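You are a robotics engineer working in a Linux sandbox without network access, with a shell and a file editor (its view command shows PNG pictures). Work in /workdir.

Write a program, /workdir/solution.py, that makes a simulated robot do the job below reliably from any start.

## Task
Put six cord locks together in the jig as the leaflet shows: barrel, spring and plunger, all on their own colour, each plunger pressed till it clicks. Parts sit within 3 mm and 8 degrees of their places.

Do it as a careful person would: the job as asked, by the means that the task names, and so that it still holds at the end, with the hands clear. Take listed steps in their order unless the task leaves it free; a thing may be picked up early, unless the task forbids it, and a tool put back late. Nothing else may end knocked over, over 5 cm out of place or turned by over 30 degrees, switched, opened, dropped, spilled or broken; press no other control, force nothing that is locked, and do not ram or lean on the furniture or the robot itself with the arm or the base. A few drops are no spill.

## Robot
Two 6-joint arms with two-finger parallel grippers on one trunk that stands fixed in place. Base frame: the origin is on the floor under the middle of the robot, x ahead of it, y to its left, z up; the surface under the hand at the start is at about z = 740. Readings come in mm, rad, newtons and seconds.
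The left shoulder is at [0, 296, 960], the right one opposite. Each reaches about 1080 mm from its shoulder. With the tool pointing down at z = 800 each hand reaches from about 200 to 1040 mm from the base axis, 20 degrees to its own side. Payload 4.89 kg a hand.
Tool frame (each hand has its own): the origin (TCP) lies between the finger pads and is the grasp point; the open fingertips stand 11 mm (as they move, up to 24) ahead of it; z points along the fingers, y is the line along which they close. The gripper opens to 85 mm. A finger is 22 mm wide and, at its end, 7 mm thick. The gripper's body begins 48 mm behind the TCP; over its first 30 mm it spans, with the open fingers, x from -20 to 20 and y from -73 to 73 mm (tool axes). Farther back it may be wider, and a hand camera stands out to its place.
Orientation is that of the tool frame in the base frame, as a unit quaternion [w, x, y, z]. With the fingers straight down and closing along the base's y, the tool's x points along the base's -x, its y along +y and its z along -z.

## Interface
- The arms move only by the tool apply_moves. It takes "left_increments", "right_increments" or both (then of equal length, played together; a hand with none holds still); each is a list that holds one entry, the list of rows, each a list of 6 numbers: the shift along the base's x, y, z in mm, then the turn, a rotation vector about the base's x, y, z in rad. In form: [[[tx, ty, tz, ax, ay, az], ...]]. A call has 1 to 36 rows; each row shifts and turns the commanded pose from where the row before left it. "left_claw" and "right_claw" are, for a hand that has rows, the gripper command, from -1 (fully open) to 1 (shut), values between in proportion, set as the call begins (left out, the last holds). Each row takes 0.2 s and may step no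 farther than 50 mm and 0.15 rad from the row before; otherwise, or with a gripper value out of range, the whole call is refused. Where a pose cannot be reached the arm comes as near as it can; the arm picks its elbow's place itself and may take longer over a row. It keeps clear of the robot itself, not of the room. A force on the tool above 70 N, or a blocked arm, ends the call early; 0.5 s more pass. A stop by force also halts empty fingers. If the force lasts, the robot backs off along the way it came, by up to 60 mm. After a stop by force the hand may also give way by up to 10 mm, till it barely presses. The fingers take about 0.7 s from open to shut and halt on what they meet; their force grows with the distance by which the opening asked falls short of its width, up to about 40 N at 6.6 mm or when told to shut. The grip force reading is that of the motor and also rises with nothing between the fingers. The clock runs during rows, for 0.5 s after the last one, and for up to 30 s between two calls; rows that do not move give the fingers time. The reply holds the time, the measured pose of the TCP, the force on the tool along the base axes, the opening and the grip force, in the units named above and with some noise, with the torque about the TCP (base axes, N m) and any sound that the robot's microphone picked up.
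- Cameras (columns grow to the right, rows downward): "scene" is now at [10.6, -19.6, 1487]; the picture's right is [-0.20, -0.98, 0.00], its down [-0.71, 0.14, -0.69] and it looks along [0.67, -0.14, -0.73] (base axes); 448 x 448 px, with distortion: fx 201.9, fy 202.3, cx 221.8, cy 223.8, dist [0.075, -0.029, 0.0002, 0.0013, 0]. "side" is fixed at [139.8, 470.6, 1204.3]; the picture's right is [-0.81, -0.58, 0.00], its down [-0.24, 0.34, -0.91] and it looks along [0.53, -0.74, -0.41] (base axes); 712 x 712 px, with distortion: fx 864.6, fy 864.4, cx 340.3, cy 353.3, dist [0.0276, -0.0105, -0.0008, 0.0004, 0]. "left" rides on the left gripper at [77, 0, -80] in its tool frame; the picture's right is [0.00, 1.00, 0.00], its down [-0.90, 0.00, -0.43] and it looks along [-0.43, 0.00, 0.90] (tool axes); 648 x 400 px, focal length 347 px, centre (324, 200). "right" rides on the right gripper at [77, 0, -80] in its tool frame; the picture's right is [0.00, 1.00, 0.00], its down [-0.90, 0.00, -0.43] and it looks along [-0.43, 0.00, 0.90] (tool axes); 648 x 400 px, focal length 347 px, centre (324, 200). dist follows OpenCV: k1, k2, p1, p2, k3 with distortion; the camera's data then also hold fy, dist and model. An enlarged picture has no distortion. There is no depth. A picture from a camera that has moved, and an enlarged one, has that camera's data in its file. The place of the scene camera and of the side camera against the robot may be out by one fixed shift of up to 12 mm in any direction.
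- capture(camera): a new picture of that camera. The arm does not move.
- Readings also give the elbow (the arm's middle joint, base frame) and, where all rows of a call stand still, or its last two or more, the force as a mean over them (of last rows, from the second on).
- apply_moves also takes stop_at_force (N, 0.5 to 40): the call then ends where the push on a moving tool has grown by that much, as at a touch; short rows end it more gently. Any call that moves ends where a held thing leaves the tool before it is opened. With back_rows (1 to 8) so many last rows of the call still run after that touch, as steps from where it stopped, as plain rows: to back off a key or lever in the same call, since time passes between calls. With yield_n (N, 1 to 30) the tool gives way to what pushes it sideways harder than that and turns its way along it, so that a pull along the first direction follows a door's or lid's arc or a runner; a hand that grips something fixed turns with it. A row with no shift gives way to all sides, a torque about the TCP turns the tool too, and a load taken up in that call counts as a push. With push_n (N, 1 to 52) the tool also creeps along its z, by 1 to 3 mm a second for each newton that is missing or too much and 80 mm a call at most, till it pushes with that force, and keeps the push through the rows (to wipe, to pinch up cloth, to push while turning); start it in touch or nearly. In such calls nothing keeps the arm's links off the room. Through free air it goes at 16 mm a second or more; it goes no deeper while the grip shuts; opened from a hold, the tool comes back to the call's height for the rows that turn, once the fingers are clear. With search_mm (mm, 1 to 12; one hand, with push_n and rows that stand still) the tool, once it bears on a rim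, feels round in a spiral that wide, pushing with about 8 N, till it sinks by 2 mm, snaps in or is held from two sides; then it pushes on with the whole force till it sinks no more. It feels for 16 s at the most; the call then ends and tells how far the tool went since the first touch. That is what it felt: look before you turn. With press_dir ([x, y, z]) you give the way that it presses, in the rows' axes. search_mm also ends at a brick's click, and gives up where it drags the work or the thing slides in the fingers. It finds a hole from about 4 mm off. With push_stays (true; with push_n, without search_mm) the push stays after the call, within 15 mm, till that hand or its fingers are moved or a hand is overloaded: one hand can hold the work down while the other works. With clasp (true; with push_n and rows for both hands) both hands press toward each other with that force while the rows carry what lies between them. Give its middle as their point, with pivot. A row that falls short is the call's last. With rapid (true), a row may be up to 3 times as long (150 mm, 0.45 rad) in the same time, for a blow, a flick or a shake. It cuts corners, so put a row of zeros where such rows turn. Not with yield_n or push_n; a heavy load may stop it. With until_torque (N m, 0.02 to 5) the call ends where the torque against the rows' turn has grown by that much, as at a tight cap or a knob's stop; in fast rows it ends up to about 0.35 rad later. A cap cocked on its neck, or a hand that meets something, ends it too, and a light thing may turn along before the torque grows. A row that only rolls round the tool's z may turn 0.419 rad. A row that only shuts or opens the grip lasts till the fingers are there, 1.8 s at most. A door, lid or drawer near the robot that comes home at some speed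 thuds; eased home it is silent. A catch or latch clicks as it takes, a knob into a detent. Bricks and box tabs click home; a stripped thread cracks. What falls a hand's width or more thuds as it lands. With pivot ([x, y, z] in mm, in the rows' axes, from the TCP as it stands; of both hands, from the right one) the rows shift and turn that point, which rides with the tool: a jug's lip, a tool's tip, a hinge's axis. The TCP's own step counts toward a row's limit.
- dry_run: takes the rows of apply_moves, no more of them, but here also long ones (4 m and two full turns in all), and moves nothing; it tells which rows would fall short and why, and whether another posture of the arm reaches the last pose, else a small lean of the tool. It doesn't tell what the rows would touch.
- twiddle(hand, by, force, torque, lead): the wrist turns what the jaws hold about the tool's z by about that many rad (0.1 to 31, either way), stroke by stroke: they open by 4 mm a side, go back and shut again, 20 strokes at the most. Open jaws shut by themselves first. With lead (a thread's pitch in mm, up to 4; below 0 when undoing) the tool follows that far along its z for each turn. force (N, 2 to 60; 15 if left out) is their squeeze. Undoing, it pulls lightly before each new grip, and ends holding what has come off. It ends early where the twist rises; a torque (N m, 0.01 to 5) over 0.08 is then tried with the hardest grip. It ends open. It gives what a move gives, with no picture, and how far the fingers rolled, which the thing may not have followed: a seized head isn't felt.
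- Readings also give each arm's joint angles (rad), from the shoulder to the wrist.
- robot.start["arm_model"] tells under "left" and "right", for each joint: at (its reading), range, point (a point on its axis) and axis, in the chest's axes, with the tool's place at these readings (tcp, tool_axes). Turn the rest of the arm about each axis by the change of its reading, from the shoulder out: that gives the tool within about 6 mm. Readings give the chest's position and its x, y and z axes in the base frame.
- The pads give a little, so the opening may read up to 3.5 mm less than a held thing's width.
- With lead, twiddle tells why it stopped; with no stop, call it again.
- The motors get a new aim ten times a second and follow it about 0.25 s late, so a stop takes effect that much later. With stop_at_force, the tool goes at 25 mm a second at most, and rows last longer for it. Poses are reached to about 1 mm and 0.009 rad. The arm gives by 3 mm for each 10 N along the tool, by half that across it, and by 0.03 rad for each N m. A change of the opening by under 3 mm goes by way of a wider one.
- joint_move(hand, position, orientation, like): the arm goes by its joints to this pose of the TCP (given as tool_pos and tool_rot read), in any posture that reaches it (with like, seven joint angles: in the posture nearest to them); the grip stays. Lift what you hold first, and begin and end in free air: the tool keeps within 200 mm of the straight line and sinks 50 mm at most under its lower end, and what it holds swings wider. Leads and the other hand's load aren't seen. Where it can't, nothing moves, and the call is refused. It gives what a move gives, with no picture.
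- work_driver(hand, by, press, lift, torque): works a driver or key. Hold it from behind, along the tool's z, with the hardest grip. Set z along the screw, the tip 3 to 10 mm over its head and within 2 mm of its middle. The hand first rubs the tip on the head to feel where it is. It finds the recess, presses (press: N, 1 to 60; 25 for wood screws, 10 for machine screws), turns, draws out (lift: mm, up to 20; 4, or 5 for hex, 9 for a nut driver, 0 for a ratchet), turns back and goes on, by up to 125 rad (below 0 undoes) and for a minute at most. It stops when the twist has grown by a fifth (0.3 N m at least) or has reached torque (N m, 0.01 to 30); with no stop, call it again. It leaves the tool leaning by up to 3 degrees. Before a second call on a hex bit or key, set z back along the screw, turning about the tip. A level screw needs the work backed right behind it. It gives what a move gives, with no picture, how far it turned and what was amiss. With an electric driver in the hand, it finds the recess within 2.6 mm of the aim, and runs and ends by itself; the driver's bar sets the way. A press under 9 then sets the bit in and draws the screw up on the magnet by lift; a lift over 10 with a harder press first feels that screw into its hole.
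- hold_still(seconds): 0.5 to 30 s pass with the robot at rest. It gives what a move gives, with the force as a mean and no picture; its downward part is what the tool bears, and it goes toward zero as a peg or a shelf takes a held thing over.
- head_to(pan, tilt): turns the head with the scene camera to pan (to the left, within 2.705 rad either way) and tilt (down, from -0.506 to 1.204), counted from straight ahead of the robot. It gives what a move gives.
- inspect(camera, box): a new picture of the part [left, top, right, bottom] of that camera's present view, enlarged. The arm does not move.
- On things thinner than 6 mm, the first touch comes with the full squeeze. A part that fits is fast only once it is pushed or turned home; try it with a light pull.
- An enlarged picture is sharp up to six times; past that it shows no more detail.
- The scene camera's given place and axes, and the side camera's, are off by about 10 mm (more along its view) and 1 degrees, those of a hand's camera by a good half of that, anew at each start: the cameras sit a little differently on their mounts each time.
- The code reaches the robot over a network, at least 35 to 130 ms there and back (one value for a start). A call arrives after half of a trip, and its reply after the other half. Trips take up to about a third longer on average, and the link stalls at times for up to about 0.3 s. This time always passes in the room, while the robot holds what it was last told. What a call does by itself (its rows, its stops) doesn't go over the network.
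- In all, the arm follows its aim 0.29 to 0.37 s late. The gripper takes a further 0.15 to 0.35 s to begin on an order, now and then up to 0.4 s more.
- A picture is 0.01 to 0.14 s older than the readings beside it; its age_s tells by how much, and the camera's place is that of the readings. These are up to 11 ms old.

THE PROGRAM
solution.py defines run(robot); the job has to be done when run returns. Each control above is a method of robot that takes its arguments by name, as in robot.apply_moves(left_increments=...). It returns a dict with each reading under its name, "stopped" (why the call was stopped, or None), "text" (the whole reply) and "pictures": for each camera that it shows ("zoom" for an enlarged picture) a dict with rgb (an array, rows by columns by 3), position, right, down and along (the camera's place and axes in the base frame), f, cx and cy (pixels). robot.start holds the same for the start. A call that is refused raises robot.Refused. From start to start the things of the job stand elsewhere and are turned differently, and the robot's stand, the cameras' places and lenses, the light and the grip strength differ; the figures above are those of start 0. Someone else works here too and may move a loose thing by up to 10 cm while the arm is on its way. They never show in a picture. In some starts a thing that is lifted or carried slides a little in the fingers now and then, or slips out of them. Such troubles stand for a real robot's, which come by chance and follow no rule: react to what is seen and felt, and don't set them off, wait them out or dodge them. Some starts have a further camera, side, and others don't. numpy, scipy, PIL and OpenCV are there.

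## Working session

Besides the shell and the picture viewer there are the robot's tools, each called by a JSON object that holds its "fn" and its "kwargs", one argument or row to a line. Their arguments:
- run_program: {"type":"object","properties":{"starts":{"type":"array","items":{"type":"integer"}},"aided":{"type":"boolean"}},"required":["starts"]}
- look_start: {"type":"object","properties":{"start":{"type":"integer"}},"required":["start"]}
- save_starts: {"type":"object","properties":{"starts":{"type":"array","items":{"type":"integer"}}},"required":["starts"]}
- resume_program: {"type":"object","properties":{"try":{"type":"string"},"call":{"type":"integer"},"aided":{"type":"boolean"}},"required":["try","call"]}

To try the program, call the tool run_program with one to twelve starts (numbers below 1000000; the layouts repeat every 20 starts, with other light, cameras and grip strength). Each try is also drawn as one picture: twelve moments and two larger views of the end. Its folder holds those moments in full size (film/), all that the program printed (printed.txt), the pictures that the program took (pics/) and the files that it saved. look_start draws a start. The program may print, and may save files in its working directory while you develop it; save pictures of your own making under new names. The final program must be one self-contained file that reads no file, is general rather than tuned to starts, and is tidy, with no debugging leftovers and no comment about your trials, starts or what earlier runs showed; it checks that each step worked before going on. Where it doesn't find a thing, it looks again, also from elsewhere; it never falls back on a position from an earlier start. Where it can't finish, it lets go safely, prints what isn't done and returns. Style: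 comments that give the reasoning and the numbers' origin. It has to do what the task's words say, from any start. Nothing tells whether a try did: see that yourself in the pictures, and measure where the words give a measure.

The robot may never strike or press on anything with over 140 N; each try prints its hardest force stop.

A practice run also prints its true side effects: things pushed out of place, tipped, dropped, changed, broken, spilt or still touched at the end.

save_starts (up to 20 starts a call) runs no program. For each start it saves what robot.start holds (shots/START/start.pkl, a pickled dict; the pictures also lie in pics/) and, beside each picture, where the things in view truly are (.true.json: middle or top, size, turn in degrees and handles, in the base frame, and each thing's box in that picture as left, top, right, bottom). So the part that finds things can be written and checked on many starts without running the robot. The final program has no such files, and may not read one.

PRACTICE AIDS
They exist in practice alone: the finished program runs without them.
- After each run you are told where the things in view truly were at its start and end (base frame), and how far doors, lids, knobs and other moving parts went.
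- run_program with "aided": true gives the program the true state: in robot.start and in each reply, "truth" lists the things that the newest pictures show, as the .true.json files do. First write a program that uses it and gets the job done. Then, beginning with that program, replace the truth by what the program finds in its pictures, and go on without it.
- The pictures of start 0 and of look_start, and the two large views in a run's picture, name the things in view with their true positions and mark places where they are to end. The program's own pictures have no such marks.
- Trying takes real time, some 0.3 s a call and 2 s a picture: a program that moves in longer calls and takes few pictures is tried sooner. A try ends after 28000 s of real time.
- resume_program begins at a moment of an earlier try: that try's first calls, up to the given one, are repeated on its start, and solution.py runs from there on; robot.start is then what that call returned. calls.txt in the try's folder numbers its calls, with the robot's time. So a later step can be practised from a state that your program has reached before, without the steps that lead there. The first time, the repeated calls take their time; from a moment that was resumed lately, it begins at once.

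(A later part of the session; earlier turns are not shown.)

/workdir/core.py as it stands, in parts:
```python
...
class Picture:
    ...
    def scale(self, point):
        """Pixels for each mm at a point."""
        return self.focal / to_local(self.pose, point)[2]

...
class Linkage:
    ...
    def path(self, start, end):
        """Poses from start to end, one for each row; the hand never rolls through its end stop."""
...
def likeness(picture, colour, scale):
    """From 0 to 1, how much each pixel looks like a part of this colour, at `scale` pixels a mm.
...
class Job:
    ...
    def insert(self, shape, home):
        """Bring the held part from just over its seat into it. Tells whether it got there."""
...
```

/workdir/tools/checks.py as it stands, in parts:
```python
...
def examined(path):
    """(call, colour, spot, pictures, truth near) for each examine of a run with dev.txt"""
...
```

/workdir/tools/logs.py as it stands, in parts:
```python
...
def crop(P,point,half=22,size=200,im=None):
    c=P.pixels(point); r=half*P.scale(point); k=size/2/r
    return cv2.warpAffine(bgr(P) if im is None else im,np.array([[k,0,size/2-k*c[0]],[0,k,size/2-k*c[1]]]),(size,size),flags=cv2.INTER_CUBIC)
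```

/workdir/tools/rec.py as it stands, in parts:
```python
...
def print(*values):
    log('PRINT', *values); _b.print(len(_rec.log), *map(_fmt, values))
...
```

```bash
cd /workdir && cat tools/state.py tools/logs.py tools/checks.py tmp/look.py tools/ed.py && sed -n 1,200p runs/017_start13/dev.txt | cut -c1-200 | head -120
```

```text
from logs import *
import core as c
def state(path, call=None):
    S=pickle.load(open(path+'/states.pkl','rb')); L=load(path)
    k=max(k for k in S if call is None or k<=call); s=pickle.loads(S[k])
    class R: start=unpack(L[0][2])
    hand=c.Hand(R); hand.reply=[r for _,_,r in L[:k] if 'right_tool_rot' in r][-1]; hand.mount_error=s['mount']; hand.balance=s['balance']
    b=c.Bench.__new__(c.Bench); b.jig=s['jig']; b.height=b.jig[2,3]; b.boxes=s['boxes']; b.wood=s['wood']; b.table=s['table']
    for n in ('tall','taller','bare','clutter'): setattr(b,n,s[n].astype(float))
    sh={x.name:x for x in c.STEPS}
    b.loose=[c.Part(sh[n],col,p) for n,col,p in s['loose']]
    job=c.Job.__new__(c.Job); job.hand=hand; job.bench=b; job.held=None; job.locks=[c.Lock(*l) for l in s['locks']]; job.record(job.locks[0],job.locks[0].has)
    job.planner=c.Planner(hand,b); job.L=L
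    return job
import pickle,sys,glob,cv2,numpy as np
sys.path.insert(0,'/workdir'); sys.path.insert(0,'/workdir/tools')
from mont import mont
import core
np.set_printoptions(precision=2,suppress=True,linewidth=200)
def unpack(r):
    r=dict(r)
    if r.get('pictures'): r['pictures']={k:dict(p,rgb=cv2.imdecode(p['rgb'],1)) for k,p in r['pictures'].items()}
    return r
def load(path): return pickle.load(open(path+'/log.pkl','rb'))
def bgr(P): return cv2.cvtColor(P.rgb,cv2.COLOR_RGB2BGR)
class Set:
    """collected pictures"""
        L=load(path); s.start=L[0][2]; s.pics={}; s.truth={}; s.path=path
        for i,(n,a,r) in enumerate(L):
            if n!='note': continue
            if a[0]=='cal': s.jig,s.mount=a[1:3]; continue
            rep=unpack(L[i-1][2]); P=core.Picture(list(rep['pictures'].values())[0])
            P.tool,P.opening=a[1],a[2]; P.nominal=P.tool@core.CAMERA; P.remount(s.mount); P.hide_fingers(P.tool,P.opening); P.args=a[3:]
            s.pics.setdefault(a[0],[]).append(P)
            for t in rep.get('truth',[]):
                if t['name'] in ('lock barrel','barrel spring','oval plunger'): s.truth[tuple(t['centre'])]=t
        P=s.pics['over'][1]
        plate=np.median(P.sample(P.rgb,core.to_world(s.jig,np.array([(u,v,16) for u in(-45,-12,12,45) for v in(-72,-26,26,72)],float))[None])[0],0)
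        for L in s.pics.values():
            for P in L: P.balance=plate.mean()/plate
def draw(P,part,im=None,col=(0,255,0)):
    im=bgr(P) if im is None else im
    for p in P.pixels(core.to_world(part.pose,part.outline(P)[0])): cv2.circle(im,tuple(int(round(v)) for v in p),1,col,-1)
    return im
def exams(paths):
    for path in paths:
        for e in pickle.load(open(path+'/exam.pkl','rb')):
            Ps=[]
            for d in e['pics']:
                P=core.Picture.__new__(core.Picture); P.__dict__.update(d); P.rgb=cv2.imdecode(d['rgb'],1); P.hidden=np.unpackbits(d['hidden']).reshape(P.rgb.shape[:2])>0; Ps.append(P)
            yield dict(e,pics=Ps)
def crop(P,point,half=22,size=200,im=None):
    c=P.pixels(point); r=half*P.scale(point); k=size/2/r
    return cv2.warpAffine(bgr(P) if im is None else im,np.array([[k,0,size/2-k*c[0]],[0,k,size/2-k*c[1]]]),(size,size),flags=cv2.INTER_CUBIC)
from logs import *
import re
def picture_at(L,i,mount,balance):
    """Picture of call i (1-based as in dev.txt)"""
    class R:
        start=unpack(L[0][2])
        def inspect(s,**k): return unpack(L[i-1][2])
        capture=inspect
    h=core.Hand(R()); h.mount_error=mount; h.balance=balance
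    j=i-2
    while 'right_tool_pos' not in L[j][2]: j-=1
    h.reply=L[j][2]
    return h.picture(None if L[i-1][0]=='capture' else h.pose[:3,3],50)
def checks(path):
    L=load(path); S={k:pickle.loads(v) for k,v in pickle.load(open(path+'/states.pkl','rb')).items()}
    for line in open(path+'/dev.txt'):
        m=re.match(r'(\d+)   confirm (\w+) barrel \[(\S+) (\S+) 76[34]\.\d\] t0 y(89|9[01])',line)
        if m:
            i=int(m[1]); ks=[k for k in S if k>=i]; s=S[min(ks)] if ks else S[max(S)]
            lock=min((core.Lock(*l) for l in s['locks']),key=lambda l:np.hypot(l.pocket[0,3]-float(m[3]),l.pocket[1,3]-float(m[4])))
            if not ks and path[-2:]!='13' : lock.has=-1
            yield i,lock,picture_at(L,i,s['mount'],s['balance'])
def examined(path):
    """(call, colour, spot, pictures, truth near) for each examine of a run with dev.txt"""
    L=load(path); s=pickle.loads(list(pickle.load(open(path+'/states.pkl','rb')).values())[0])
    for line in open(path+'/dev.txt'):
        m=re.match(r'(\d+) examine (\w+) \[(\S+) (\S+) (\S+)\] -> (.*)',line)
        if m:
            i=int(m[1]); idx=[j for j in range(i,i-8,-1) if L[j-1][0]=='inspect'][:2][::-1]; spot=np.array([float(m[k]) for k in (3,4,5)])
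            T=[t for j in range(i-4,min(i+2,len(L))) for t in L[j][2].get('truth',[]) if np.hypot(*(np.array(t['centre'])-spot)[:2])<15]
            yield dict(call=i,colour=m[2],spot=spot,pics=[picture_at(L,j,s['mount'],s['balance']) for j in idx],truth=T[0] if T else None,result=m[6],path=path)
import sys; sys.path.insert(0,'tools')
from logs import *
L=load(sys.argv[1])
for i in range(int(sys.argv[2]),int(sys.argv[3])):
    n,a,r=L[i]
    rows=np.array(a['right_increments'][0]) if 'right_increments' in a else None
    o={k:(round(v,2) if isinstance(v,float) else v) for k,v in a.items() if k not in('right_increments',)}
    sp=[(t['centre'],t.get('turned')) for t in r.get('truth',[]) if len(sys.argv)>4 and sys.argv[4] in t['name'] and 'right_tool_pos' in r and np.linalg.norm(np.subtract(t['centre'],r['right_tool_pos'])[:2])<100 and t['centre'][2]!=758]
    print(i+1,n,'' if rows is None else (len(rows),rows.sum(0)[:3]),o,r.get('clock'),r.get('right_tool_pos'),r.get('right_force'),r.get('right_width'),r.get('right_grasp_force'),(r.get('stopped') or '')[:60],r.get('heard',''),sp)
def sub(f,a,b):
    s=open(f).read(); assert a in s,(f,a); open(f,'w').write(s.replace(a,b))
def cut(f,a,b,new):
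    s=open(f).read(); i=s.index(a); j=s.index(b,i) if b else len(s); open(f,'w').write(s[:i]+new+s[j:])
21 jig [695.1 -180.1 740.3] -0.00 [0.0 4.6 2.3] [-0.6 -0.5 -0.1]
55 examine red [539.1 243.9 752.3] -> None 0.39
59 examine red [521.1 135.9 752.3] -> red barrel [517.8 132.3 758.3] t0 y112.1 0.99
63 examine red [473.1 7.9 752.3] -> red barrel [472.9 9.1 758.3] t0 y12.5 0.99
67 examine red [773.1 -308.1 752.3] -> red plunger [774.1 -308.5 754.3] t0 y17.9 1.00
71 examine red [547.1 -316.1 752.3] -> red plunger [546.2 -315.4 754.3] t0 y-31.1 0.99
75 examine blue [807.1 -202.1 752.3] -> blue barrel [805.7 -202.5 758.3] t0 y75.8 0.92
79 examine blue [737.1 -68.1 752.3] -> blue barrel [737.0 -69.8 758.3] t0 y-61.4 0.92
83 examine blue [699.1 -484.1 752.3] -> blue plunger [697.8 -484.2 758.0] t0 y2.1 0.91
87 examine blue [495.1 -448.1 752.3] -> blue plunger [493.4 -445.1 754.3] t0 y107.3 0.97
92 examine black [749.1 317.9 752.3] -> None 0.32
96 examine black [809.1 -34.1 752.3] -> black barrel [808.2 -34.1 758.3] t0 y70.2 0.86
100 examine black [503.1 57.9 752.3] -> black barrel [503.2 60.7 758.3] t0 y31.0 0.87
104 examine black [647.1 -380.1 752.3] -> black plunger [646.5 -380.1 758.2] t0 y24.7 0.69
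108 examine black [755.1 -474.1 752.3] -> black plunger [752.5 -472.3 757.6] t0 y-32.4 0.79
112 examine steel [473.1 117.9 752.3] -> steel spring [474.1 118.2 750.3] t0 y0.0 0.76
116 examine steel [483.1 -210.1 752.3] -> steel spring [485.6 -207.6 744.9] t90 y157.5 0.74
120 examine steel [497.1 -226.1 752.3] -> steel spring [496.6 -228.3 750.3] t0 y0.0 0.75
124 examine steel [583.1 -260.1 752.3] -> steel spring [582.4 -259.6 750.3] t0 y0.0 0.77
128 examine steel [781.1 -156.1 752.3] -> steel spring [783.0 -156.9 750.3] t0 y0.0 0.74
132 examine steel [611.1 -72.1 752.3] -> steel spring [611.5 -70.9 750.3] t0 y0.0 0.75
132 stock [] 18 boxes 3
132 pick black barrel [808.2 -34.1 758.3] t0 y70.2 lean [-0.0 -0.0] hold [-0.0 0.0 27.2] 20 34 to black barrel [669.1 -232.1 764.3] t0 y90.0
135   confirm black barrel [808.2 -34.1 758.3] t0 y70.2 -> [-0.3 -0.1 0.0] 0.65
140   held [-0.8 0.0 27.8] 19.90
145   slide 0.00
146   insert True [0.2 0.4 0.1] [0.2 0.1 0.4] 19.90 
150   confirm black barrel [669.1 -232.1 764.3] t0 y90.0 -> [0.1 0.5 0.0] 0.97
150   into nothing 0.00
150 pick black barrel [503.2 60.7 758.3] t0 y31.0 lean [-0.0 -0.0] hold [-0.0 -0.0 27.2] 20 34 to black barrel [721.1 -232.1 764.3] t0 y90.0
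153   confirm black barrel [503.2 60.7 758.3] t0 y31.0 -> [0.4 -0.0 0.0] 0.71
156   held [-0.6 0.0 27.4] 19.80
161   slide 0.00
162   insert True [0.4 -0.0 0.4] [-0.1 1.1 1.1] 19.80 
166   confirm black barrel [721.1 -232.1 764.3] t0 y90.0 -> [0.2 -0.2 0.0] 0.86
166   into nothing 0.00
166 pick blue barrel [805.7 -202.5 758.3] t0 y75.8 lean [-0.0 -0.1] hold [0.0 0.0 27.2] 20 34 to blue barrel [669.1 -180.1 764.3] t0 y90.0
169   confirm blue barrel [805.7 -202.5 758.3] t0 y75.8 -> [0.3 -0.1 -0.0] 0.79
172   held [-0.3 0.0 27.2] 20.10
177   slide 0.00
178   insert True [-0.3 0.7 -0.2] [0.5 -0.5 0.4] 20.10 
182   confirm blue barrel [669.1 -180.1 764.3] t0 y90.0 -> [-0.1 0.6 0.0] 1.00
182   into nothing 0.00
182 pick blue barrel [737.0 -69.8 758.3] t0 y-61.4 lean [0.0 -0.1] hold [0.0 -0.0 27.2] 20 34 to blue barrel [721.1 -180.1 764.3] t0 y-90.0
185   confirm blue barrel [737.0 -69.8 758.3] t0 y-61.4 -> [0.0 -0.1 -0.0] 1.00
188   held [0.5 0.0 26.6] 20.20
193   slide 0.00
194   insert True [-0.1 0.1 0.0] [0.3 0.5 0.1] 20.20 
198   confirm blue barrel [721.1 -180.1 764.3] t0 y90.0 -> [0.0 0.1 0.0] 1.00
198   into nothing 0.00
198 pick red barrel [472.9 9.1 758.3] t0 y12.5 lean [-0.1 -0.0] hold [-0.0 0.0 27.2] 20 34 to red barrel [669.1 -128.1 764.3] t0 y90.0
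201   confirm red barrel [472.9 9.1 758.3] t0 y12.5 -> [-0.1 0.0 -0.0] 0.99
205   held [0.2 0.0 28.4] 20.00
210   slide 0.00
211   insert True [-0.2 -0.3 0.2] [1.4 0.5 0.9] 20.00 
215   confirm red barrel [669.1 -128.1 764.3] t0 y90.0 -> [-0.1 0.3 0.0] 1.00
215   into nothing 0.00
215 pick red barrel [517.8 132.3 758.3] t0 y112.1 lean [-0.0 0.0] hold [-0.0 0.0 27.2] 20 34 to red barrel [721.1 -128.1 764.3] t0 y90.0
218   confirm red barrel [517.8 132.3 758.3] t0 y112.1 -> [-0.2 0.5 -0.0] 0.99
221   held [-1.3 0.0 26.9] 20.20
230   slide 0.00
231   insert True [-0.3 0.1 0.3] [0.0 -0.2 0.6] 20.20 
235   confirm red barrel [721.1 -128.1 764.3] t0 y90.0 -> [-0.2 -0.2 0.0] 1.00
235   into nothing 0.00
235 pick steel spring [783.0 -156.9 750.3] t0 y0.0 lean [0.0 -0.0] hold [0.0 0.0 24.7] 9.40 23.40 to steel spring [805.1 -100.1 750.3] t0 y0.0
238   confirm steel spring [783.0 -156.9 750.3] t0 y0.0 -> [-0.4 0.1 0.0] 0.76
241   held [0.5 0.0 24.7] 9.50
252 examine steel [805.2 -100.6 750.2] -> steel spring [805.2 -100.4 750.3] t0 y0.0 0.76
252 pick steel spring [611.5 -70.9 750.3] t0 y0.0 lean [0.0 -0.0] hold [0.0 0.0 24.7] 9.40 23.40 to steel spring [655.1 -310.1 750.3] t0 y0.0
255   confirm steel spring [611.5 -70.9 750.3] t0 y0.0 -> [-0.1 0.0 0.0] 0.69
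258   held [0.7 0.0 24.6] 9.50
269 examine steel [654.7 -310.6 750.2] -> steel spring [654.7 -310.8 750.3] t0 y0.0 0.76
269 pick steel spring [582.4 -259.6 750.3] t0 y0.0 lean [0.0 -0.0] hold [0.0 0.0 24.7] 9.40 23.40 to steel spring [605.1 -310.1 750.3] t0 y0.0
272   confirm steel spring [582.4 -259.6 750.3] t0 y0.0 -> [0.0 0.2 0.0] 0.72
276   held [0.1 0.0 25.2] 9.60
287 examine steel [605.7 -310.1 750.4] -> steel spring [605.7 -310.4 750.3] t0 y0.0 0.76
287 pick steel spring [496.6 -228.3 750.3] t0 y0.0 lean [0.0 -0.0] hold [0.0 0.0 24.7] 9.40 23.40 to steel spring [485.1 -290.1 750.3] t0 y0.0
290   confirm steel spring [496.6 -228.3 750.3] t0 y0.0 -> [-0.2 0.1 0.0] 0.74
294   held [0.9 0.0 25.0] 9.10
305 examine steel [485.8 -289.5 750.3] -> steel spring [485.8 -289.3 750.3] t0 y0.0 0.81
305 pick steel spring [485.6 -207.6 744.9] t90 y157.5 lean [50.8 -21.0] hold [0.0 18.2 -18.3] 9.40 23.40 to steel spring [505.1 -360.1 750.3] t180 y157.5
308   confirm steel spring [485.6 -207.6 744.9] t90 y157.5 -> [-0.5 0.0 0.0] 0.57
311   held [-3.9 0.0 26.0] 9.70
322 examine steel [505.4 -360.3 750.5] -> steel spring [505.4 -360.1 750.3] t0 y0.0 0.77
322 pick steel spring [474.1 118.2 750.3] t0 y0.0 lean [0.0 -0.0] hold [0.0 0.0 24.7] 9.40 23.40 to steel spring [835.1 29.9 750.3] t0 y0.0
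325   confirm steel spring [474.1 118.2 750.3] t0 y0.0 -> [-0.4 -0.3 0.0] 0.74
329   held [-0.3 0.0 25.0] 9.60
340 examine steel [834.2 30.6 750.2] -> steel spring [834.4 31.3 750.3] t0 y0.0 0.66
343   confirm black barrel [669.1 -232.1 764.3] t0 y90.0 -> [0.1 0.3 0.0] 0.92
343   into nothing 0.00
345   confirm black barrel [721.1 -232.1 764.3] t0 y90.0 -> [0.0 -0.2 0.0] 0.90
345   into nothing 0.00
347   confirm blue barrel [669.1 -180.1 764.3] t0 y90.0 -> [-0.0 0.7 0.0] 1.00
347   into nothing 0.00
349   confirm blue barrel [721.1 -180.1 764.3] t0 y90.0 -> [-0.1 0.1 0.0] 1.00
349   into nothing 0.00
351   confirm red barrel [669.1 -128.1 764.3] t0 y90.0 -> [-0.3 0.1 -0.0] 1.00
351   into nothing 0.00
353   confirm red barrel [721.1 -128.1 764.3] t0 y90.0 -> [-0.1 -0.1 -0.0] 1.00
353   into nothing 0.00
382 examine red [539.1 243.9 752.3] -> None 0.39
386 examine red [773.1 -308.1 752.3] -> red plunger [773.7 -308.4 754.3] t0 y18.1 1.00
390 examine red [545.1 -316.1 752.3] -> red plunger [546.3 -315.5 754.3] t0 y-31.1 1.00
394 examine blue [697.1 -484.1 752.3] -> blue plunger [697.8 -484.2 758.2] t0 y-177.9 0.88
398 examine blue [493.1 -446.1 752.3] -> blue plunger [493.6 -445.2 754.3] t0 y-72.5 0.95
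403 examine black [749.1 317.9 752.3] -> None 0.33
407 examine black [647.1 -380.1 752.3] -> black plunger [646.8 -379.7 758.9] t0 y25.3 0.70
411 examine black [755.1 -474.1 752.3] -> black plunger [752.8 -472.3 757.5] t0 y-32.5 0.79
415 examine steel [605.1 -310.1 752.3] -> steel spring [605.7 -310.4 750.3] t0 y0.0 0.77
419 examine steel [505.1 -360.1 752.3] -> steel spring [505.6 -360.4 750.3] t0 y0.0 0.75
423 examine steel [485.1 -288.1 752.3] -> steel spring [486.1 -289.3 750.3] t0 y0.0 0.75
427 examine steel [653.1 -310.1 752.3] -> steel spring [654.8 -310.8 750.3] t0 y0.0 0.74
431 examine steel [835.1 31.9 752.3] -> steel spring [834.5 30.9 750.3] t0 y0.0 0.76
435 examine steel [807.1 -100.1 752.3] -> steel spring [805.3 -100.6 750.3] t0 y0.0 0.74
435 stock [] 12 boxes 3
435 pick steel spring [805.3 -100.6 750.3] t0 y0.0 lean [0.0 -0.0] hold [0.0 0.0 24.7] 9.40 23.40 to steel spring [795.1 -180.1 750.3] t0 y0.0
438   confirm steel spring [805.3 -100.6 750.3] t0 y0.0 -> [-0.3 -0.2 0.0] 0.74
441   held [-0.0 0.0 24.1] 9.70
452 examine steel [795.0 -180.9 750.0] -> steel spring [795.0 -180.9 750.3] t0 y0.0 0.75
452 pick steel spring [654.8 -310.8 750.3] t0 y0.0 lean [0.0 -0.0] hold [0.0 0.0 24.7] 9.40 23.40 to steel spring [795.1 -240.1 750.3] t0 y0.0
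```

```bash
cd /workdir && cut -c1-190 runs/017_start7/dev.txt | sed -n 1,75p
```

```text
21 jig [594.9 -230.0 739.6] 0.02 [-1.8 -1.6 -7.8] [0.2 0.5 -0.2]
55 examine red [436.8 188.0 751.6] -> None 0.44
59 examine red [706.9 -103.9 751.6] -> red barrel [705.7 -104.9 757.6] t0 y-3.7 1.00
63 examine red [414.8 4.0 751.6] -> red barrel [414.5 5.1 757.6] t0 y-0.4 0.99
67 examine red [664.9 -338.0 751.6] -> red plunger [664.8 -337.7 753.6] t0 y-36.1 0.99
71 examine red [698.9 -251.9 751.6] -> red plunger [698.9 -251.3 753.6] t0 y52.5 0.95
75 examine blue [650.8 104.0 751.6] -> blue barrel [650.5 102.9 757.6] t0 y74.1 0.99
79 examine blue [434.9 -116.0 751.6] -> blue barrel [435.0 -116.0 757.6] t0 y-70.6 0.90
83 examine blue [573.0 -446.0 751.6] -> blue plunger [573.2 -445.2 757.7] t0 y14.8 0.88
87 examine blue [703.0 -491.9 751.6] -> blue plunger [703.4 -492.8 753.6] t0 y-28.1 0.99
91 examine black [494.8 66.0 751.6] -> black barrel [493.7 63.9 761.8] t0 y-10.6 0.51
95 examine black [648.7 268.0 751.6] -> None 0.25
99 examine black [502.8 -54.0 751.6] -> black barrel [504.4 -49.1 761.0] t0 y-10.9 0.66
103 examine black [418.9 -358.0 751.6] -> black plunger [419.4 -356.7 753.6] t0 y-38.0 0.78
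107 examine black [710.9 -345.9 751.6] -> black plunger [710.0 -346.2 753.6] t0 y39.1 0.80
111 examine steel [406.8 -52.0 751.6] -> steel spring [405.6 -51.0 749.6] t0 y0.0 0.71
115 examine steel [542.9 -130.0 751.6] -> steel spring [544.6 -129.2 749.6] t0 y0.0 0.66
119 examine steel [554.9 -312.0 751.6] -> steel spring [556.4 -313.5 749.6] t0 y0.0 0.43
123 examine steel [512.9 -130.0 751.6] -> steel spring [512.7 -129.0 749.6] t0 y0.0 0.60
127 examine steel [402.9 -164.0 751.6] -> steel spring [404.0 -165.0 749.6] t0 y0.0 0.72
131 examine steel [606.9 -226.0 751.6] -> None 0.28
135 examine steel [682.9 -145.9 751.6] -> steel spring [681.1 -145.6 749.6] t0 y0.0 0.67
135 stock [] 18 boxes 3
135 pick black barrel [504.4 -49.1 761.0] t0 y-10.9 lean [0.0 -0.0] hold [-0.1 0.0 27.2] 20 34 to black barrel [568.9 -282.0 763.6] t0 y-90.0
138   confirm black barrel [504.4 -49.1 761.0] t0 y-10.9 -> [-0.2 0.3 0.0] 0.69
142   held [-0.7 0.0 27.6] 20.00
150   slide 0.00
151   insert True [0.6 0.1 -0.6] [0.4 -0.9 0.8] 20.00 
155   confirm black barrel [568.9 -282.0 763.6] t0 y90.0 -> [0.1 0.6 0.0] 0.86
155   into nothing 0.00
155 pick black barrel [493.7 63.9 761.8] t0 y-10.6 lean [-0.0 0.0] hold [0.0 -0.0 27.2] 20 34 to black barrel [620.9 -282.0 763.6] t0 y-90.0
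159   confirm black barrel [493.7 63.9 761.8] t0 y-10.6 -> None 0.43
159 PRINT Looking again, as the black barrel is no longer where it was.
162   confirm black barrel [568.9 -282.0 763.6] t0 y90.0 -> [0.2 0.3 0.0] 0.92
162   into nothing 0.00
191 examine black [494.8 68.0 751.6] -> black barrel [494.1 64.0 761.2] t0 y169.7 0.55
191 stock [] 17 boxes 3
191 pick black barrel [494.1 64.0 761.2] t0 y169.7 lean [-0.1 0.0] hold [0.0 -0.0 27.2] 20 34 to black barrel [620.9 -282.0 763.6] t0 y90.0
194   confirm black barrel [494.1 64.0 761.2] t0 y169.7 -> None 0.42
194 PRINT Looking again, as the black barrel is no longer where it was.
197   confirm black barrel [568.9 -282.0 763.6] t0 y90.0 -> [0.3 0.6 -0.0] 0.88
197   into nothing 0.00
226 examine black [492.8 68.0 751.6] -> black barrel [493.9 63.9 761.7] t0 y-11.2 0.52
226 stock [] 17 boxes 3
226 pick black barrel [493.9 63.9 761.7] t0 y-11.2 lean [-0.1 0.0] hold [0.0 0.0 27.2] 20 34 to black barrel [620.9 -282.0 763.6] t0 y-90.0
229   confirm black barrel [493.9 63.9 761.7] t0 y-11.2 -> None 0.40
229 PRINT Looking again, as the black barrel is no longer where it was.
232   confirm black barrel [568.9 -282.0 763.6] t0 y90.0 -> [0.0 0.4 0.0] 0.83
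232   into nothing 0.00
261 examine black [494.8 66.0 751.6] -> black barrel [494.0 63.9 761.5] t0 y-10.7 0.51
261 stock [] 17 boxes 3
261 pick black barrel [494.0 63.9 761.5] t0 y-10.7 lean [-0.0 0.0] hold [0.0 0.0 27.2] 20 34 to black barrel [620.9 -282.0 763.6] t0 y-90.0
264   confirm black barrel [494.0 63.9 761.5] t0 y-10.7 -> None 0.42
264 PRINT Looking again, as the black barrel is no longer where it was.
267   confirm black barrel [568.9 -282.0 763.6] t0 y90.0 -> [0.0 0.7 0.0] 0.83
267   into nothing 0.00
296 examine black [494.8 68.0 751.6] -> black barrel [494.1 63.9 761.4] t0 y-10.3 0.53
296 stock [] 17 boxes 3
296 pick black barrel [494.1 63.9 761.4] t0 y-10.3 lean [-0.1 0.0] hold [-0.0 -0.0 27.2] 20 34 to black barrel [620.9 -282.0 763.6] t0 y-90.0
299   confirm black barrel [494.1 63.9 761.4] t0 y-10.3 -> None 0.42
299 PRINT Looking again, as the black barrel is no longer where it was.
302   confirm black barrel [568.9 -282.0 763.6] t0 y90.0 -> [-0.0 0.4 -0.0] 0.83
302   into nothing 0.00
331 examine black [494.8 68.0 751.6] -> black barrel [494.0 63.9 761.5] t0 y-10.5 0.53
331 stock [] 17 boxes 3
331 pick black barrel [494.0 63.9 761.5] t0 y-10.5 lean [-0.0 0.0] hold [0.0 0.0 27.2] 20 34 to black barrel [620.9 -282.0 763.6] t0 y-90.0
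334   confirm black barrel [494.0 63.9 761.5] t0 y-10.5 -> None 0.43
334 PRINT Looking again, as the black barrel is no longer where it was.
337   confirm black barrel [568.9 -282.0 763.6] t0 y90.0 -> [0.2 0.5 0.0] 0.79
337   into nothing 0.00
366 examine black [494.8 68.0 751.6] -> None 0.50
370 examine black [648.7 268.0 751.6] -> None 0.27
374 examine black [626.8 228.0 751.6] -> None 0.36
378 examine black [648.8 164.0 751.6] -> None 0.25
382 examine black [618.9 -280.0 751.6] -> None 0.35
```

```bash
cd /workdir && cut -c1-190 runs/017_start5/dev.txt | sed -n 18,135p
```

```text
119 examine steel [484.6 -341.9 752.4] -> steel spring [485.1 -342.7 750.4] t0 y0.0 0.70
123 examine steel [466.7 -309.9 752.4] -> steel spring [467.4 -311.1 750.4] t0 y0.0 0.72
127 examine steel [540.9 -78.0 752.4] -> steel spring [539.9 -79.0 750.4] t0 y0.0 0.62
131 examine steel [728.8 -158.1 752.4] -> steel spring [728.3 -157.9 750.4] t0 y0.0 0.67
131 stock [] 18 boxes 3
131 pick black barrel [705.7 -86.3 758.4] t0 y12.8 lean [-0.0 -0.0] hold [-0.0 0.0 27.2] 20 34 to black barrel [618.7 -232.0 764.4] t0 y89.9
134   confirm black barrel [705.7 -86.3 758.4] t0 y12.8 -> [0.3 -0.3 0.0] 0.65
139   held [0.3 0.0 26.8] 20.20
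142 STOP stopped in row 13 (right hand): the held thing left the tool; the commanded pose is now the measured one
142 PRINT Looking again, as the black barrel has slipped.
172 examine black [697.2 317.9 752.4] -> None 0.24
176 examine black [668.7 -230.1 752.4] -> None 0.18
180 examine black [616.7 -230.0 752.4] -> None 0.34
184 examine black [675.2 277.9 752.4] -> None 0.42
188 examine black [699.1 213.9 752.4] -> None 0.23
192 examine black [632.7 -230.1 752.4] -> None 0.47
196 examine black [616.8 -126.0 752.4] -> None 0.35
200 examine black [668.8 -178.1 752.4] -> None 0.33
204 examine black [616.8 -178.0 752.4] -> None 0.35
208 examine black [668.8 -126.1 752.4] -> None 0.35
212 examine black [642.7 -258.1 752.4] -> black barrel [641.7 -238.3 767.3] t95 y4.0 0.54
212 stock [] 18 boxes 3
212 pick black barrel [602.7 -10.9 762.3] t0 y-166.5 lean [0.0 -0.1] hold [0.0 -0.0 27.2] 28 42 to black barrel [670.7 -232.1 764.4] t0 y-90.1
215   confirm black barrel [602.7 -10.9 762.3] t0 y-166.5 -> [0.1 0.0 -0.0] 0.79
219 PRINT Looking again, as the black barrel is not in the fingers.
250 examine black [697.2 317.9 752.4] -> None 0.22
254 examine black [545.0 58.0 752.4] -> black barrel [546.5 59.9 761.5] t0 y10.5 0.61
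254 stock [] 18 boxes 3
254 pick black barrel [546.5 59.9 761.5] t0 y10.5 lean [-0.0 0.1] hold [0.0 0.0 27.2] 28 42 to black barrel [670.7 -232.1 764.4] t0 y89.9
257   confirm black barrel [546.5 59.9 761.5] t0 y10.5 -> [-0.3 -0.0 0.0] 0.74
261   held [0.1 0.0 27.9] 28.10
268   slide inf
268 PRINT The black barrel has slid in the fingers and is taken afresh.
279 examine black [784.4 -150.3 757.3] -> black barrel [784.2 -150.2 758.4] t0 y-69.6 0.84
279 pick black barrel [784.2 -150.2 758.4] t0 y-69.6 lean [-0.1 -0.0] hold [-0.0 -0.1 27.2] 28 42 to black barrel [670.7 -232.1 764.4] t0 y-90.1
282   confirm black barrel [784.2 -150.2 758.4] t0 y-69.6 -> [-0.1 -0.0 -0.0] 0.69
286   held [0.0 0.0 27.2] 27.90
292   slide inf
292 PRINT The black barrel has slid in the fingers and is taken afresh.
303 examine black [784.0 -150.4 758.2] -> black barrel [785.3 -150.4 758.4] t0 y103.7 0.83
303 pick black barrel [785.3 -150.4 758.4] t0 y103.7 lean [-0.0 -0.0] hold [0.0 0.1 27.2] 28 42 to black barrel [670.7 -232.1 764.4] t0 y89.9
306   confirm black barrel [785.3 -150.4 758.4] t0 y103.7 -> [-0.3 0.1 -0.0] 0.75
312   held [-0.4 0.0 27.9] 28.10
318   slide 0.00
319   insert True [-0.2 -0.6 -0.2] [-0.1 -1.0 1.1] 28.10 
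323   confirm black barrel [670.7 -232.1 764.4] t0 y89.9 -> [-0.4 -0.1 0.0] 0.78
323   into nothing 0.00
323 pick blue barrel [468.4 -47.9 758.4] t0 y114.9 lean [-0.0 0.0] hold [0.1 0.0 27.2] 20 34 to blue barrel [618.8 -180.0 764.4] t0 y89.9
326   confirm blue barrel [468.4 -47.9 758.4] t0 y114.9 -> [-0.3 0.2 -0.0] 1.00
332   held [0.0 0.0 26.3] 19.90
337   slide 2.50
337 PRINT The blue barrel has slid in the fingers and is taken afresh.
348 examine blue [785.3 -150.0 755.7] -> blue barrel [785.4 -150.2 758.4] t0 y89.2 1.00
348 pick blue barrel [785.4 -150.2 758.4] t0 y89.2 lean [0.0 0.0] hold [0.0 0.0 27.2] 20 34 to blue barrel [618.8 -180.0 764.4] t0 y89.9
351   confirm blue barrel [785.4 -150.2 758.4] t0 y89.2 -> [-0.2 0.0 -0.0] 0.97
355   held [0.3 0.0 26.4] 19.90
362   slide 0.00
363   insert True [-0.3 -0.1 0.0] [0.0 0.2 1.6] 19.90 
367   confirm blue barrel [618.8 -180.0 764.4] t0 y89.9 -> [-0.1 -0.2 0.0] 1.00
367   into nothing 0.00
367 pick blue barrel [484.9 30.0 758.4] t0 y-28.8 lean [-0.1 0.0] hold [-0.0 -0.0 27.2] 20 34 to blue barrel [670.8 -180.1 764.4] t0 y-90.1
370   confirm blue barrel [484.9 30.0 758.4] t0 y-28.8 -> [-0.3 0.2 0.0] 0.99
374   held [-0.0 0.0 27.2] 20.00
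381   slide 0.00
382   insert True [0.3 -0.2 -0.2] [-0.5 0.1 0.6] 20.00 
386   confirm blue barrel [670.8 -180.1 764.4] t0 y89.9 -> [0.3 0.0 0.0] 1.00
386   into nothing 0.00
386 pick red barrel [559.6 -284.9 758.4] t0 y-20.1 lean [-0.0 0.0] hold [0.0 0.0 27.2] 20 34 to red barrel [618.8 -128.0 764.4] t0 y-90.1
390   confirm red barrel [559.6 -284.9 758.4] t0 y-20.1 -> [0.3 0.1 0.0] 0.99
393   held [0.2 0.0 27.8] 20.00
399   slide 3.51
399 PRINT The red barrel has slid in the fingers and is taken afresh.
410 examine red [783.9 -150.2 755.1] -> red barrel [784.1 -150.4 758.4] t0 y90.6 0.97
410 pick red barrel [784.1 -150.4 758.4] t0 y90.6 lean [-0.0 0.2] hold [0.0 0.0 27.2] 20 34 to red barrel [618.8 -128.0 764.4] t0 y89.9
413   confirm red barrel [784.1 -150.4 758.4] t0 y90.6 -> [-0.3 0.5 0.0] 0.99
417   held [-0.5 0.0 27.1] 19.90
424   slide 0.00
425   insert True [0.1 0.2 0.1] [0.6 0.3 1.0] 19.90 
429   confirm red barrel [618.8 -128.0 764.4] t0 y89.9 -> [-0.0 0.0 -0.0] 1.00
429   into nothing 0.00
429 pick red barrel [660.6 155.8 758.4] t0 y99.7 lean [0.0 -0.0] hold [0.0 0.0 27.2] 20 34 to red barrel [670.8 -128.1 764.4] t0 y89.9
432   confirm red barrel [660.6 155.8 758.4] t0 y99.7 -> [0.5 0.6 -0.0] 0.99
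436   held [-0.7 0.0 26.8] 20.00
444   slide 0.00
445   insert True [-0.2 0.5 -0.2] [-0.2 0.7 1.2] 20.00 
449   confirm red barrel [670.8 -128.1 764.4] t0 y89.9 -> [-0.5 0.4 -0.0] 1.00
449   into nothing 0.00
449 pick black barrel [641.7 -238.3 767.3] t95 y4.0 lean [-5.2 -0.3] hold [1.0 -21.1 0.0] 36 50 to black barrel [784.8 -150.2 750.6] t90 y3.8
452   confirm black barrel [641.7 -238.3 767.3] t95 y4.0 -> [0.2 0.3 -0.0] 0.54
455   held [-0.5 0.0 21.1] 36.40
466 examine black [784.7 -149.2 749.7] -> None 0.48
466 PRINT Looking again, as a part is not where it was put down.
469   confirm black barrel [670.7 -232.1 764.4] t0 y89.9 -> [-0.0 -0.1 -0.0] 0.85
469   into nothing 0.00
471   confirm blue barrel [618.8 -180.0 764.4] t0 y89.9 -> [-0.2 -0.1 0.0] 1.00
471   into nothing 0.00
473   confirm blue barrel [670.8 -180.1 764.4] t0 y89.9 -> [0.5 -0.2 0.0] 1.00
473   into nothing 0.00
475   confirm red barrel [618.8 -128.0 764.4] t0 y89.9 -> [-0.0 -0.4 -0.0] 0.97
475   into nothing 0.00
477   confirm red barrel [670.8 -128.1 764.4] t0 y89.9 -> [-0.2 0.2 -0.0] 0.99
477   into nothing 0.00
506 examine black [697.2 317.9 752.4] -> None 0.25
511 examine black [780.8 -156.2 752.4] -> None 0.35
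515 examine black [675.2 277.9 752.4] -> None 0.34
519 examine black [699.1 213.9 752.4] -> None 0.15
523 examine black [616.7 -230.0 752.4] -> None 0.42
527 examine black [667.1 211.9 752.4] -> None 0.29
531 examine black [577.1 212.0 752.4] -> None 0.37
535 examine black [605.1 212.0 752.4] -> None 0.29
539 examine black [529.1 120.0 752.4] -> None 0.18
543 examine black [713.1 121.9 752.4] -> None 0.18
547 examine black [661.2 315.9 752.4] -> None 0.23
551 examine black [648.7 -258.1 752.4] -> None 0.46
555 examine black [807.2 313.8 752.4] -> None 0.25
559 examine black [509.2 318.1 752.4] -> None 0.13
564 examine black [625.1 123.9 752.4] -> None 0.04
568 examine black [524.9 -22.0 752.4] -> None 0.12
```

```bash
cd /workdir && cat tools/mont.py && cat > tmp/b1.py <<'E'
import sys; sys.path.insert(0,'tools')
from checks import *
rows=[]
for run,calls in (('7',(91,99)),('5',(212,466,551,254))):
    for e in examined('runs/017_start'+run):
        if e['call'] in calls:
            print(run,e['call'],e['truth'],e['result'])
            row=[]
            for P in e['pics']:
                l=core.likeness(P,'black',P.scale(e['spot']))
                row+=[crop(P,e['spot'],36,330),crop(P,e['spot'],36,330,cv2.cvtColor((l*255).astype(np.uint8),cv2.COLOR_GRAY2BGR))]
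            rows.append(np.hstack(row))
        if e['call']>max(calls): break
cv2.imwrite('tmp/b1.png',np.vstack(rows))
E
python3 tmp/b1.py
```

```text
import sys,cv2,numpy as np
def mont(ims,cols,out,scale=1.0,labels=None):
    ims=[cv2.resize(i,None,fx=scale,fy=scale,interpolation=cv2.INTER_CUBIC if scale>1 else cv2.INTER_AREA) if scale!=1 else i.copy() for i in ims]
    h=max(i.shape[0] for i in ims); w=max(i.shape[1] for i in ims)
    rows=(len(ims)+cols-1)//cols
    M=np.zeros((rows*h,cols*w,3),np.uint8)
    for k,i in enumerate(ims):
        if labels: cv2.putText(i,str(labels[k]),(4,16),cv2.FONT_HERSHEY_SIMPLEX,0.5,(0,255,255),1,cv2.LINE_AA)
        M[k//cols*h:k//cols*h+i.shape[0],k%cols*w:k%cols*w+i.shape[1]]=i
    cv2.imwrite(out,M)
if __name__=='__main__':
    out=sys.argv[1]; cols=int(sys.argv[2]); sc=float(sys.argv[3]); fs=sys.argv[4:]
    mont([cv2.imread(f) for f in fs],cols,out,sc,[f[-34:] for f in fs])
7 91 {'name': 'lock barrel', 'centre': [494.0, 64.0, 762.0], 'size': [28.0, 20.0, 36.0], 'yaw': -11.0, 'tilt': 0, 'foot_top_z': [744.0, 780.0]} black barrel [493.7 63.9 761.8] t0 y-10.6 0.51
7 99 {'name': 'lock barrel', 'centre': [504.0, -49.0, 762.0], 'size': [28.0, 20.0, 36.0], 'yaw': 170.0, 'tilt': 0, 'foot_top_z': [744.0, 780.0]} black barrel [504.4 -49.1 761.0] t0 y-10.9 0.66
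5 212 None black barrel [641.7 -238.3 767.3] t95 y4.0 0.54
5 254 {'name': 'lock barrel', 'centre': [546.0, 60.0, 762.0], 'size': [28.0, 20.0, 36.0], 'yaw': 13.0, 'tilt': 0, 'foot_top_z': [744.0, 780.0]} black barrel [546.5 59.9 761.5] t0 y10.5 0.61
5 466 {'name': 'lock barrel', 'centre': [782.0, -149.0, 754.0], 'size': [28.0, 20.0, 36.0], 'yaw': 3.0, 'tilt': 90, 'foot_top_z': [737.0, 770.0]} None 0.48
5 551 None None 0.46
```

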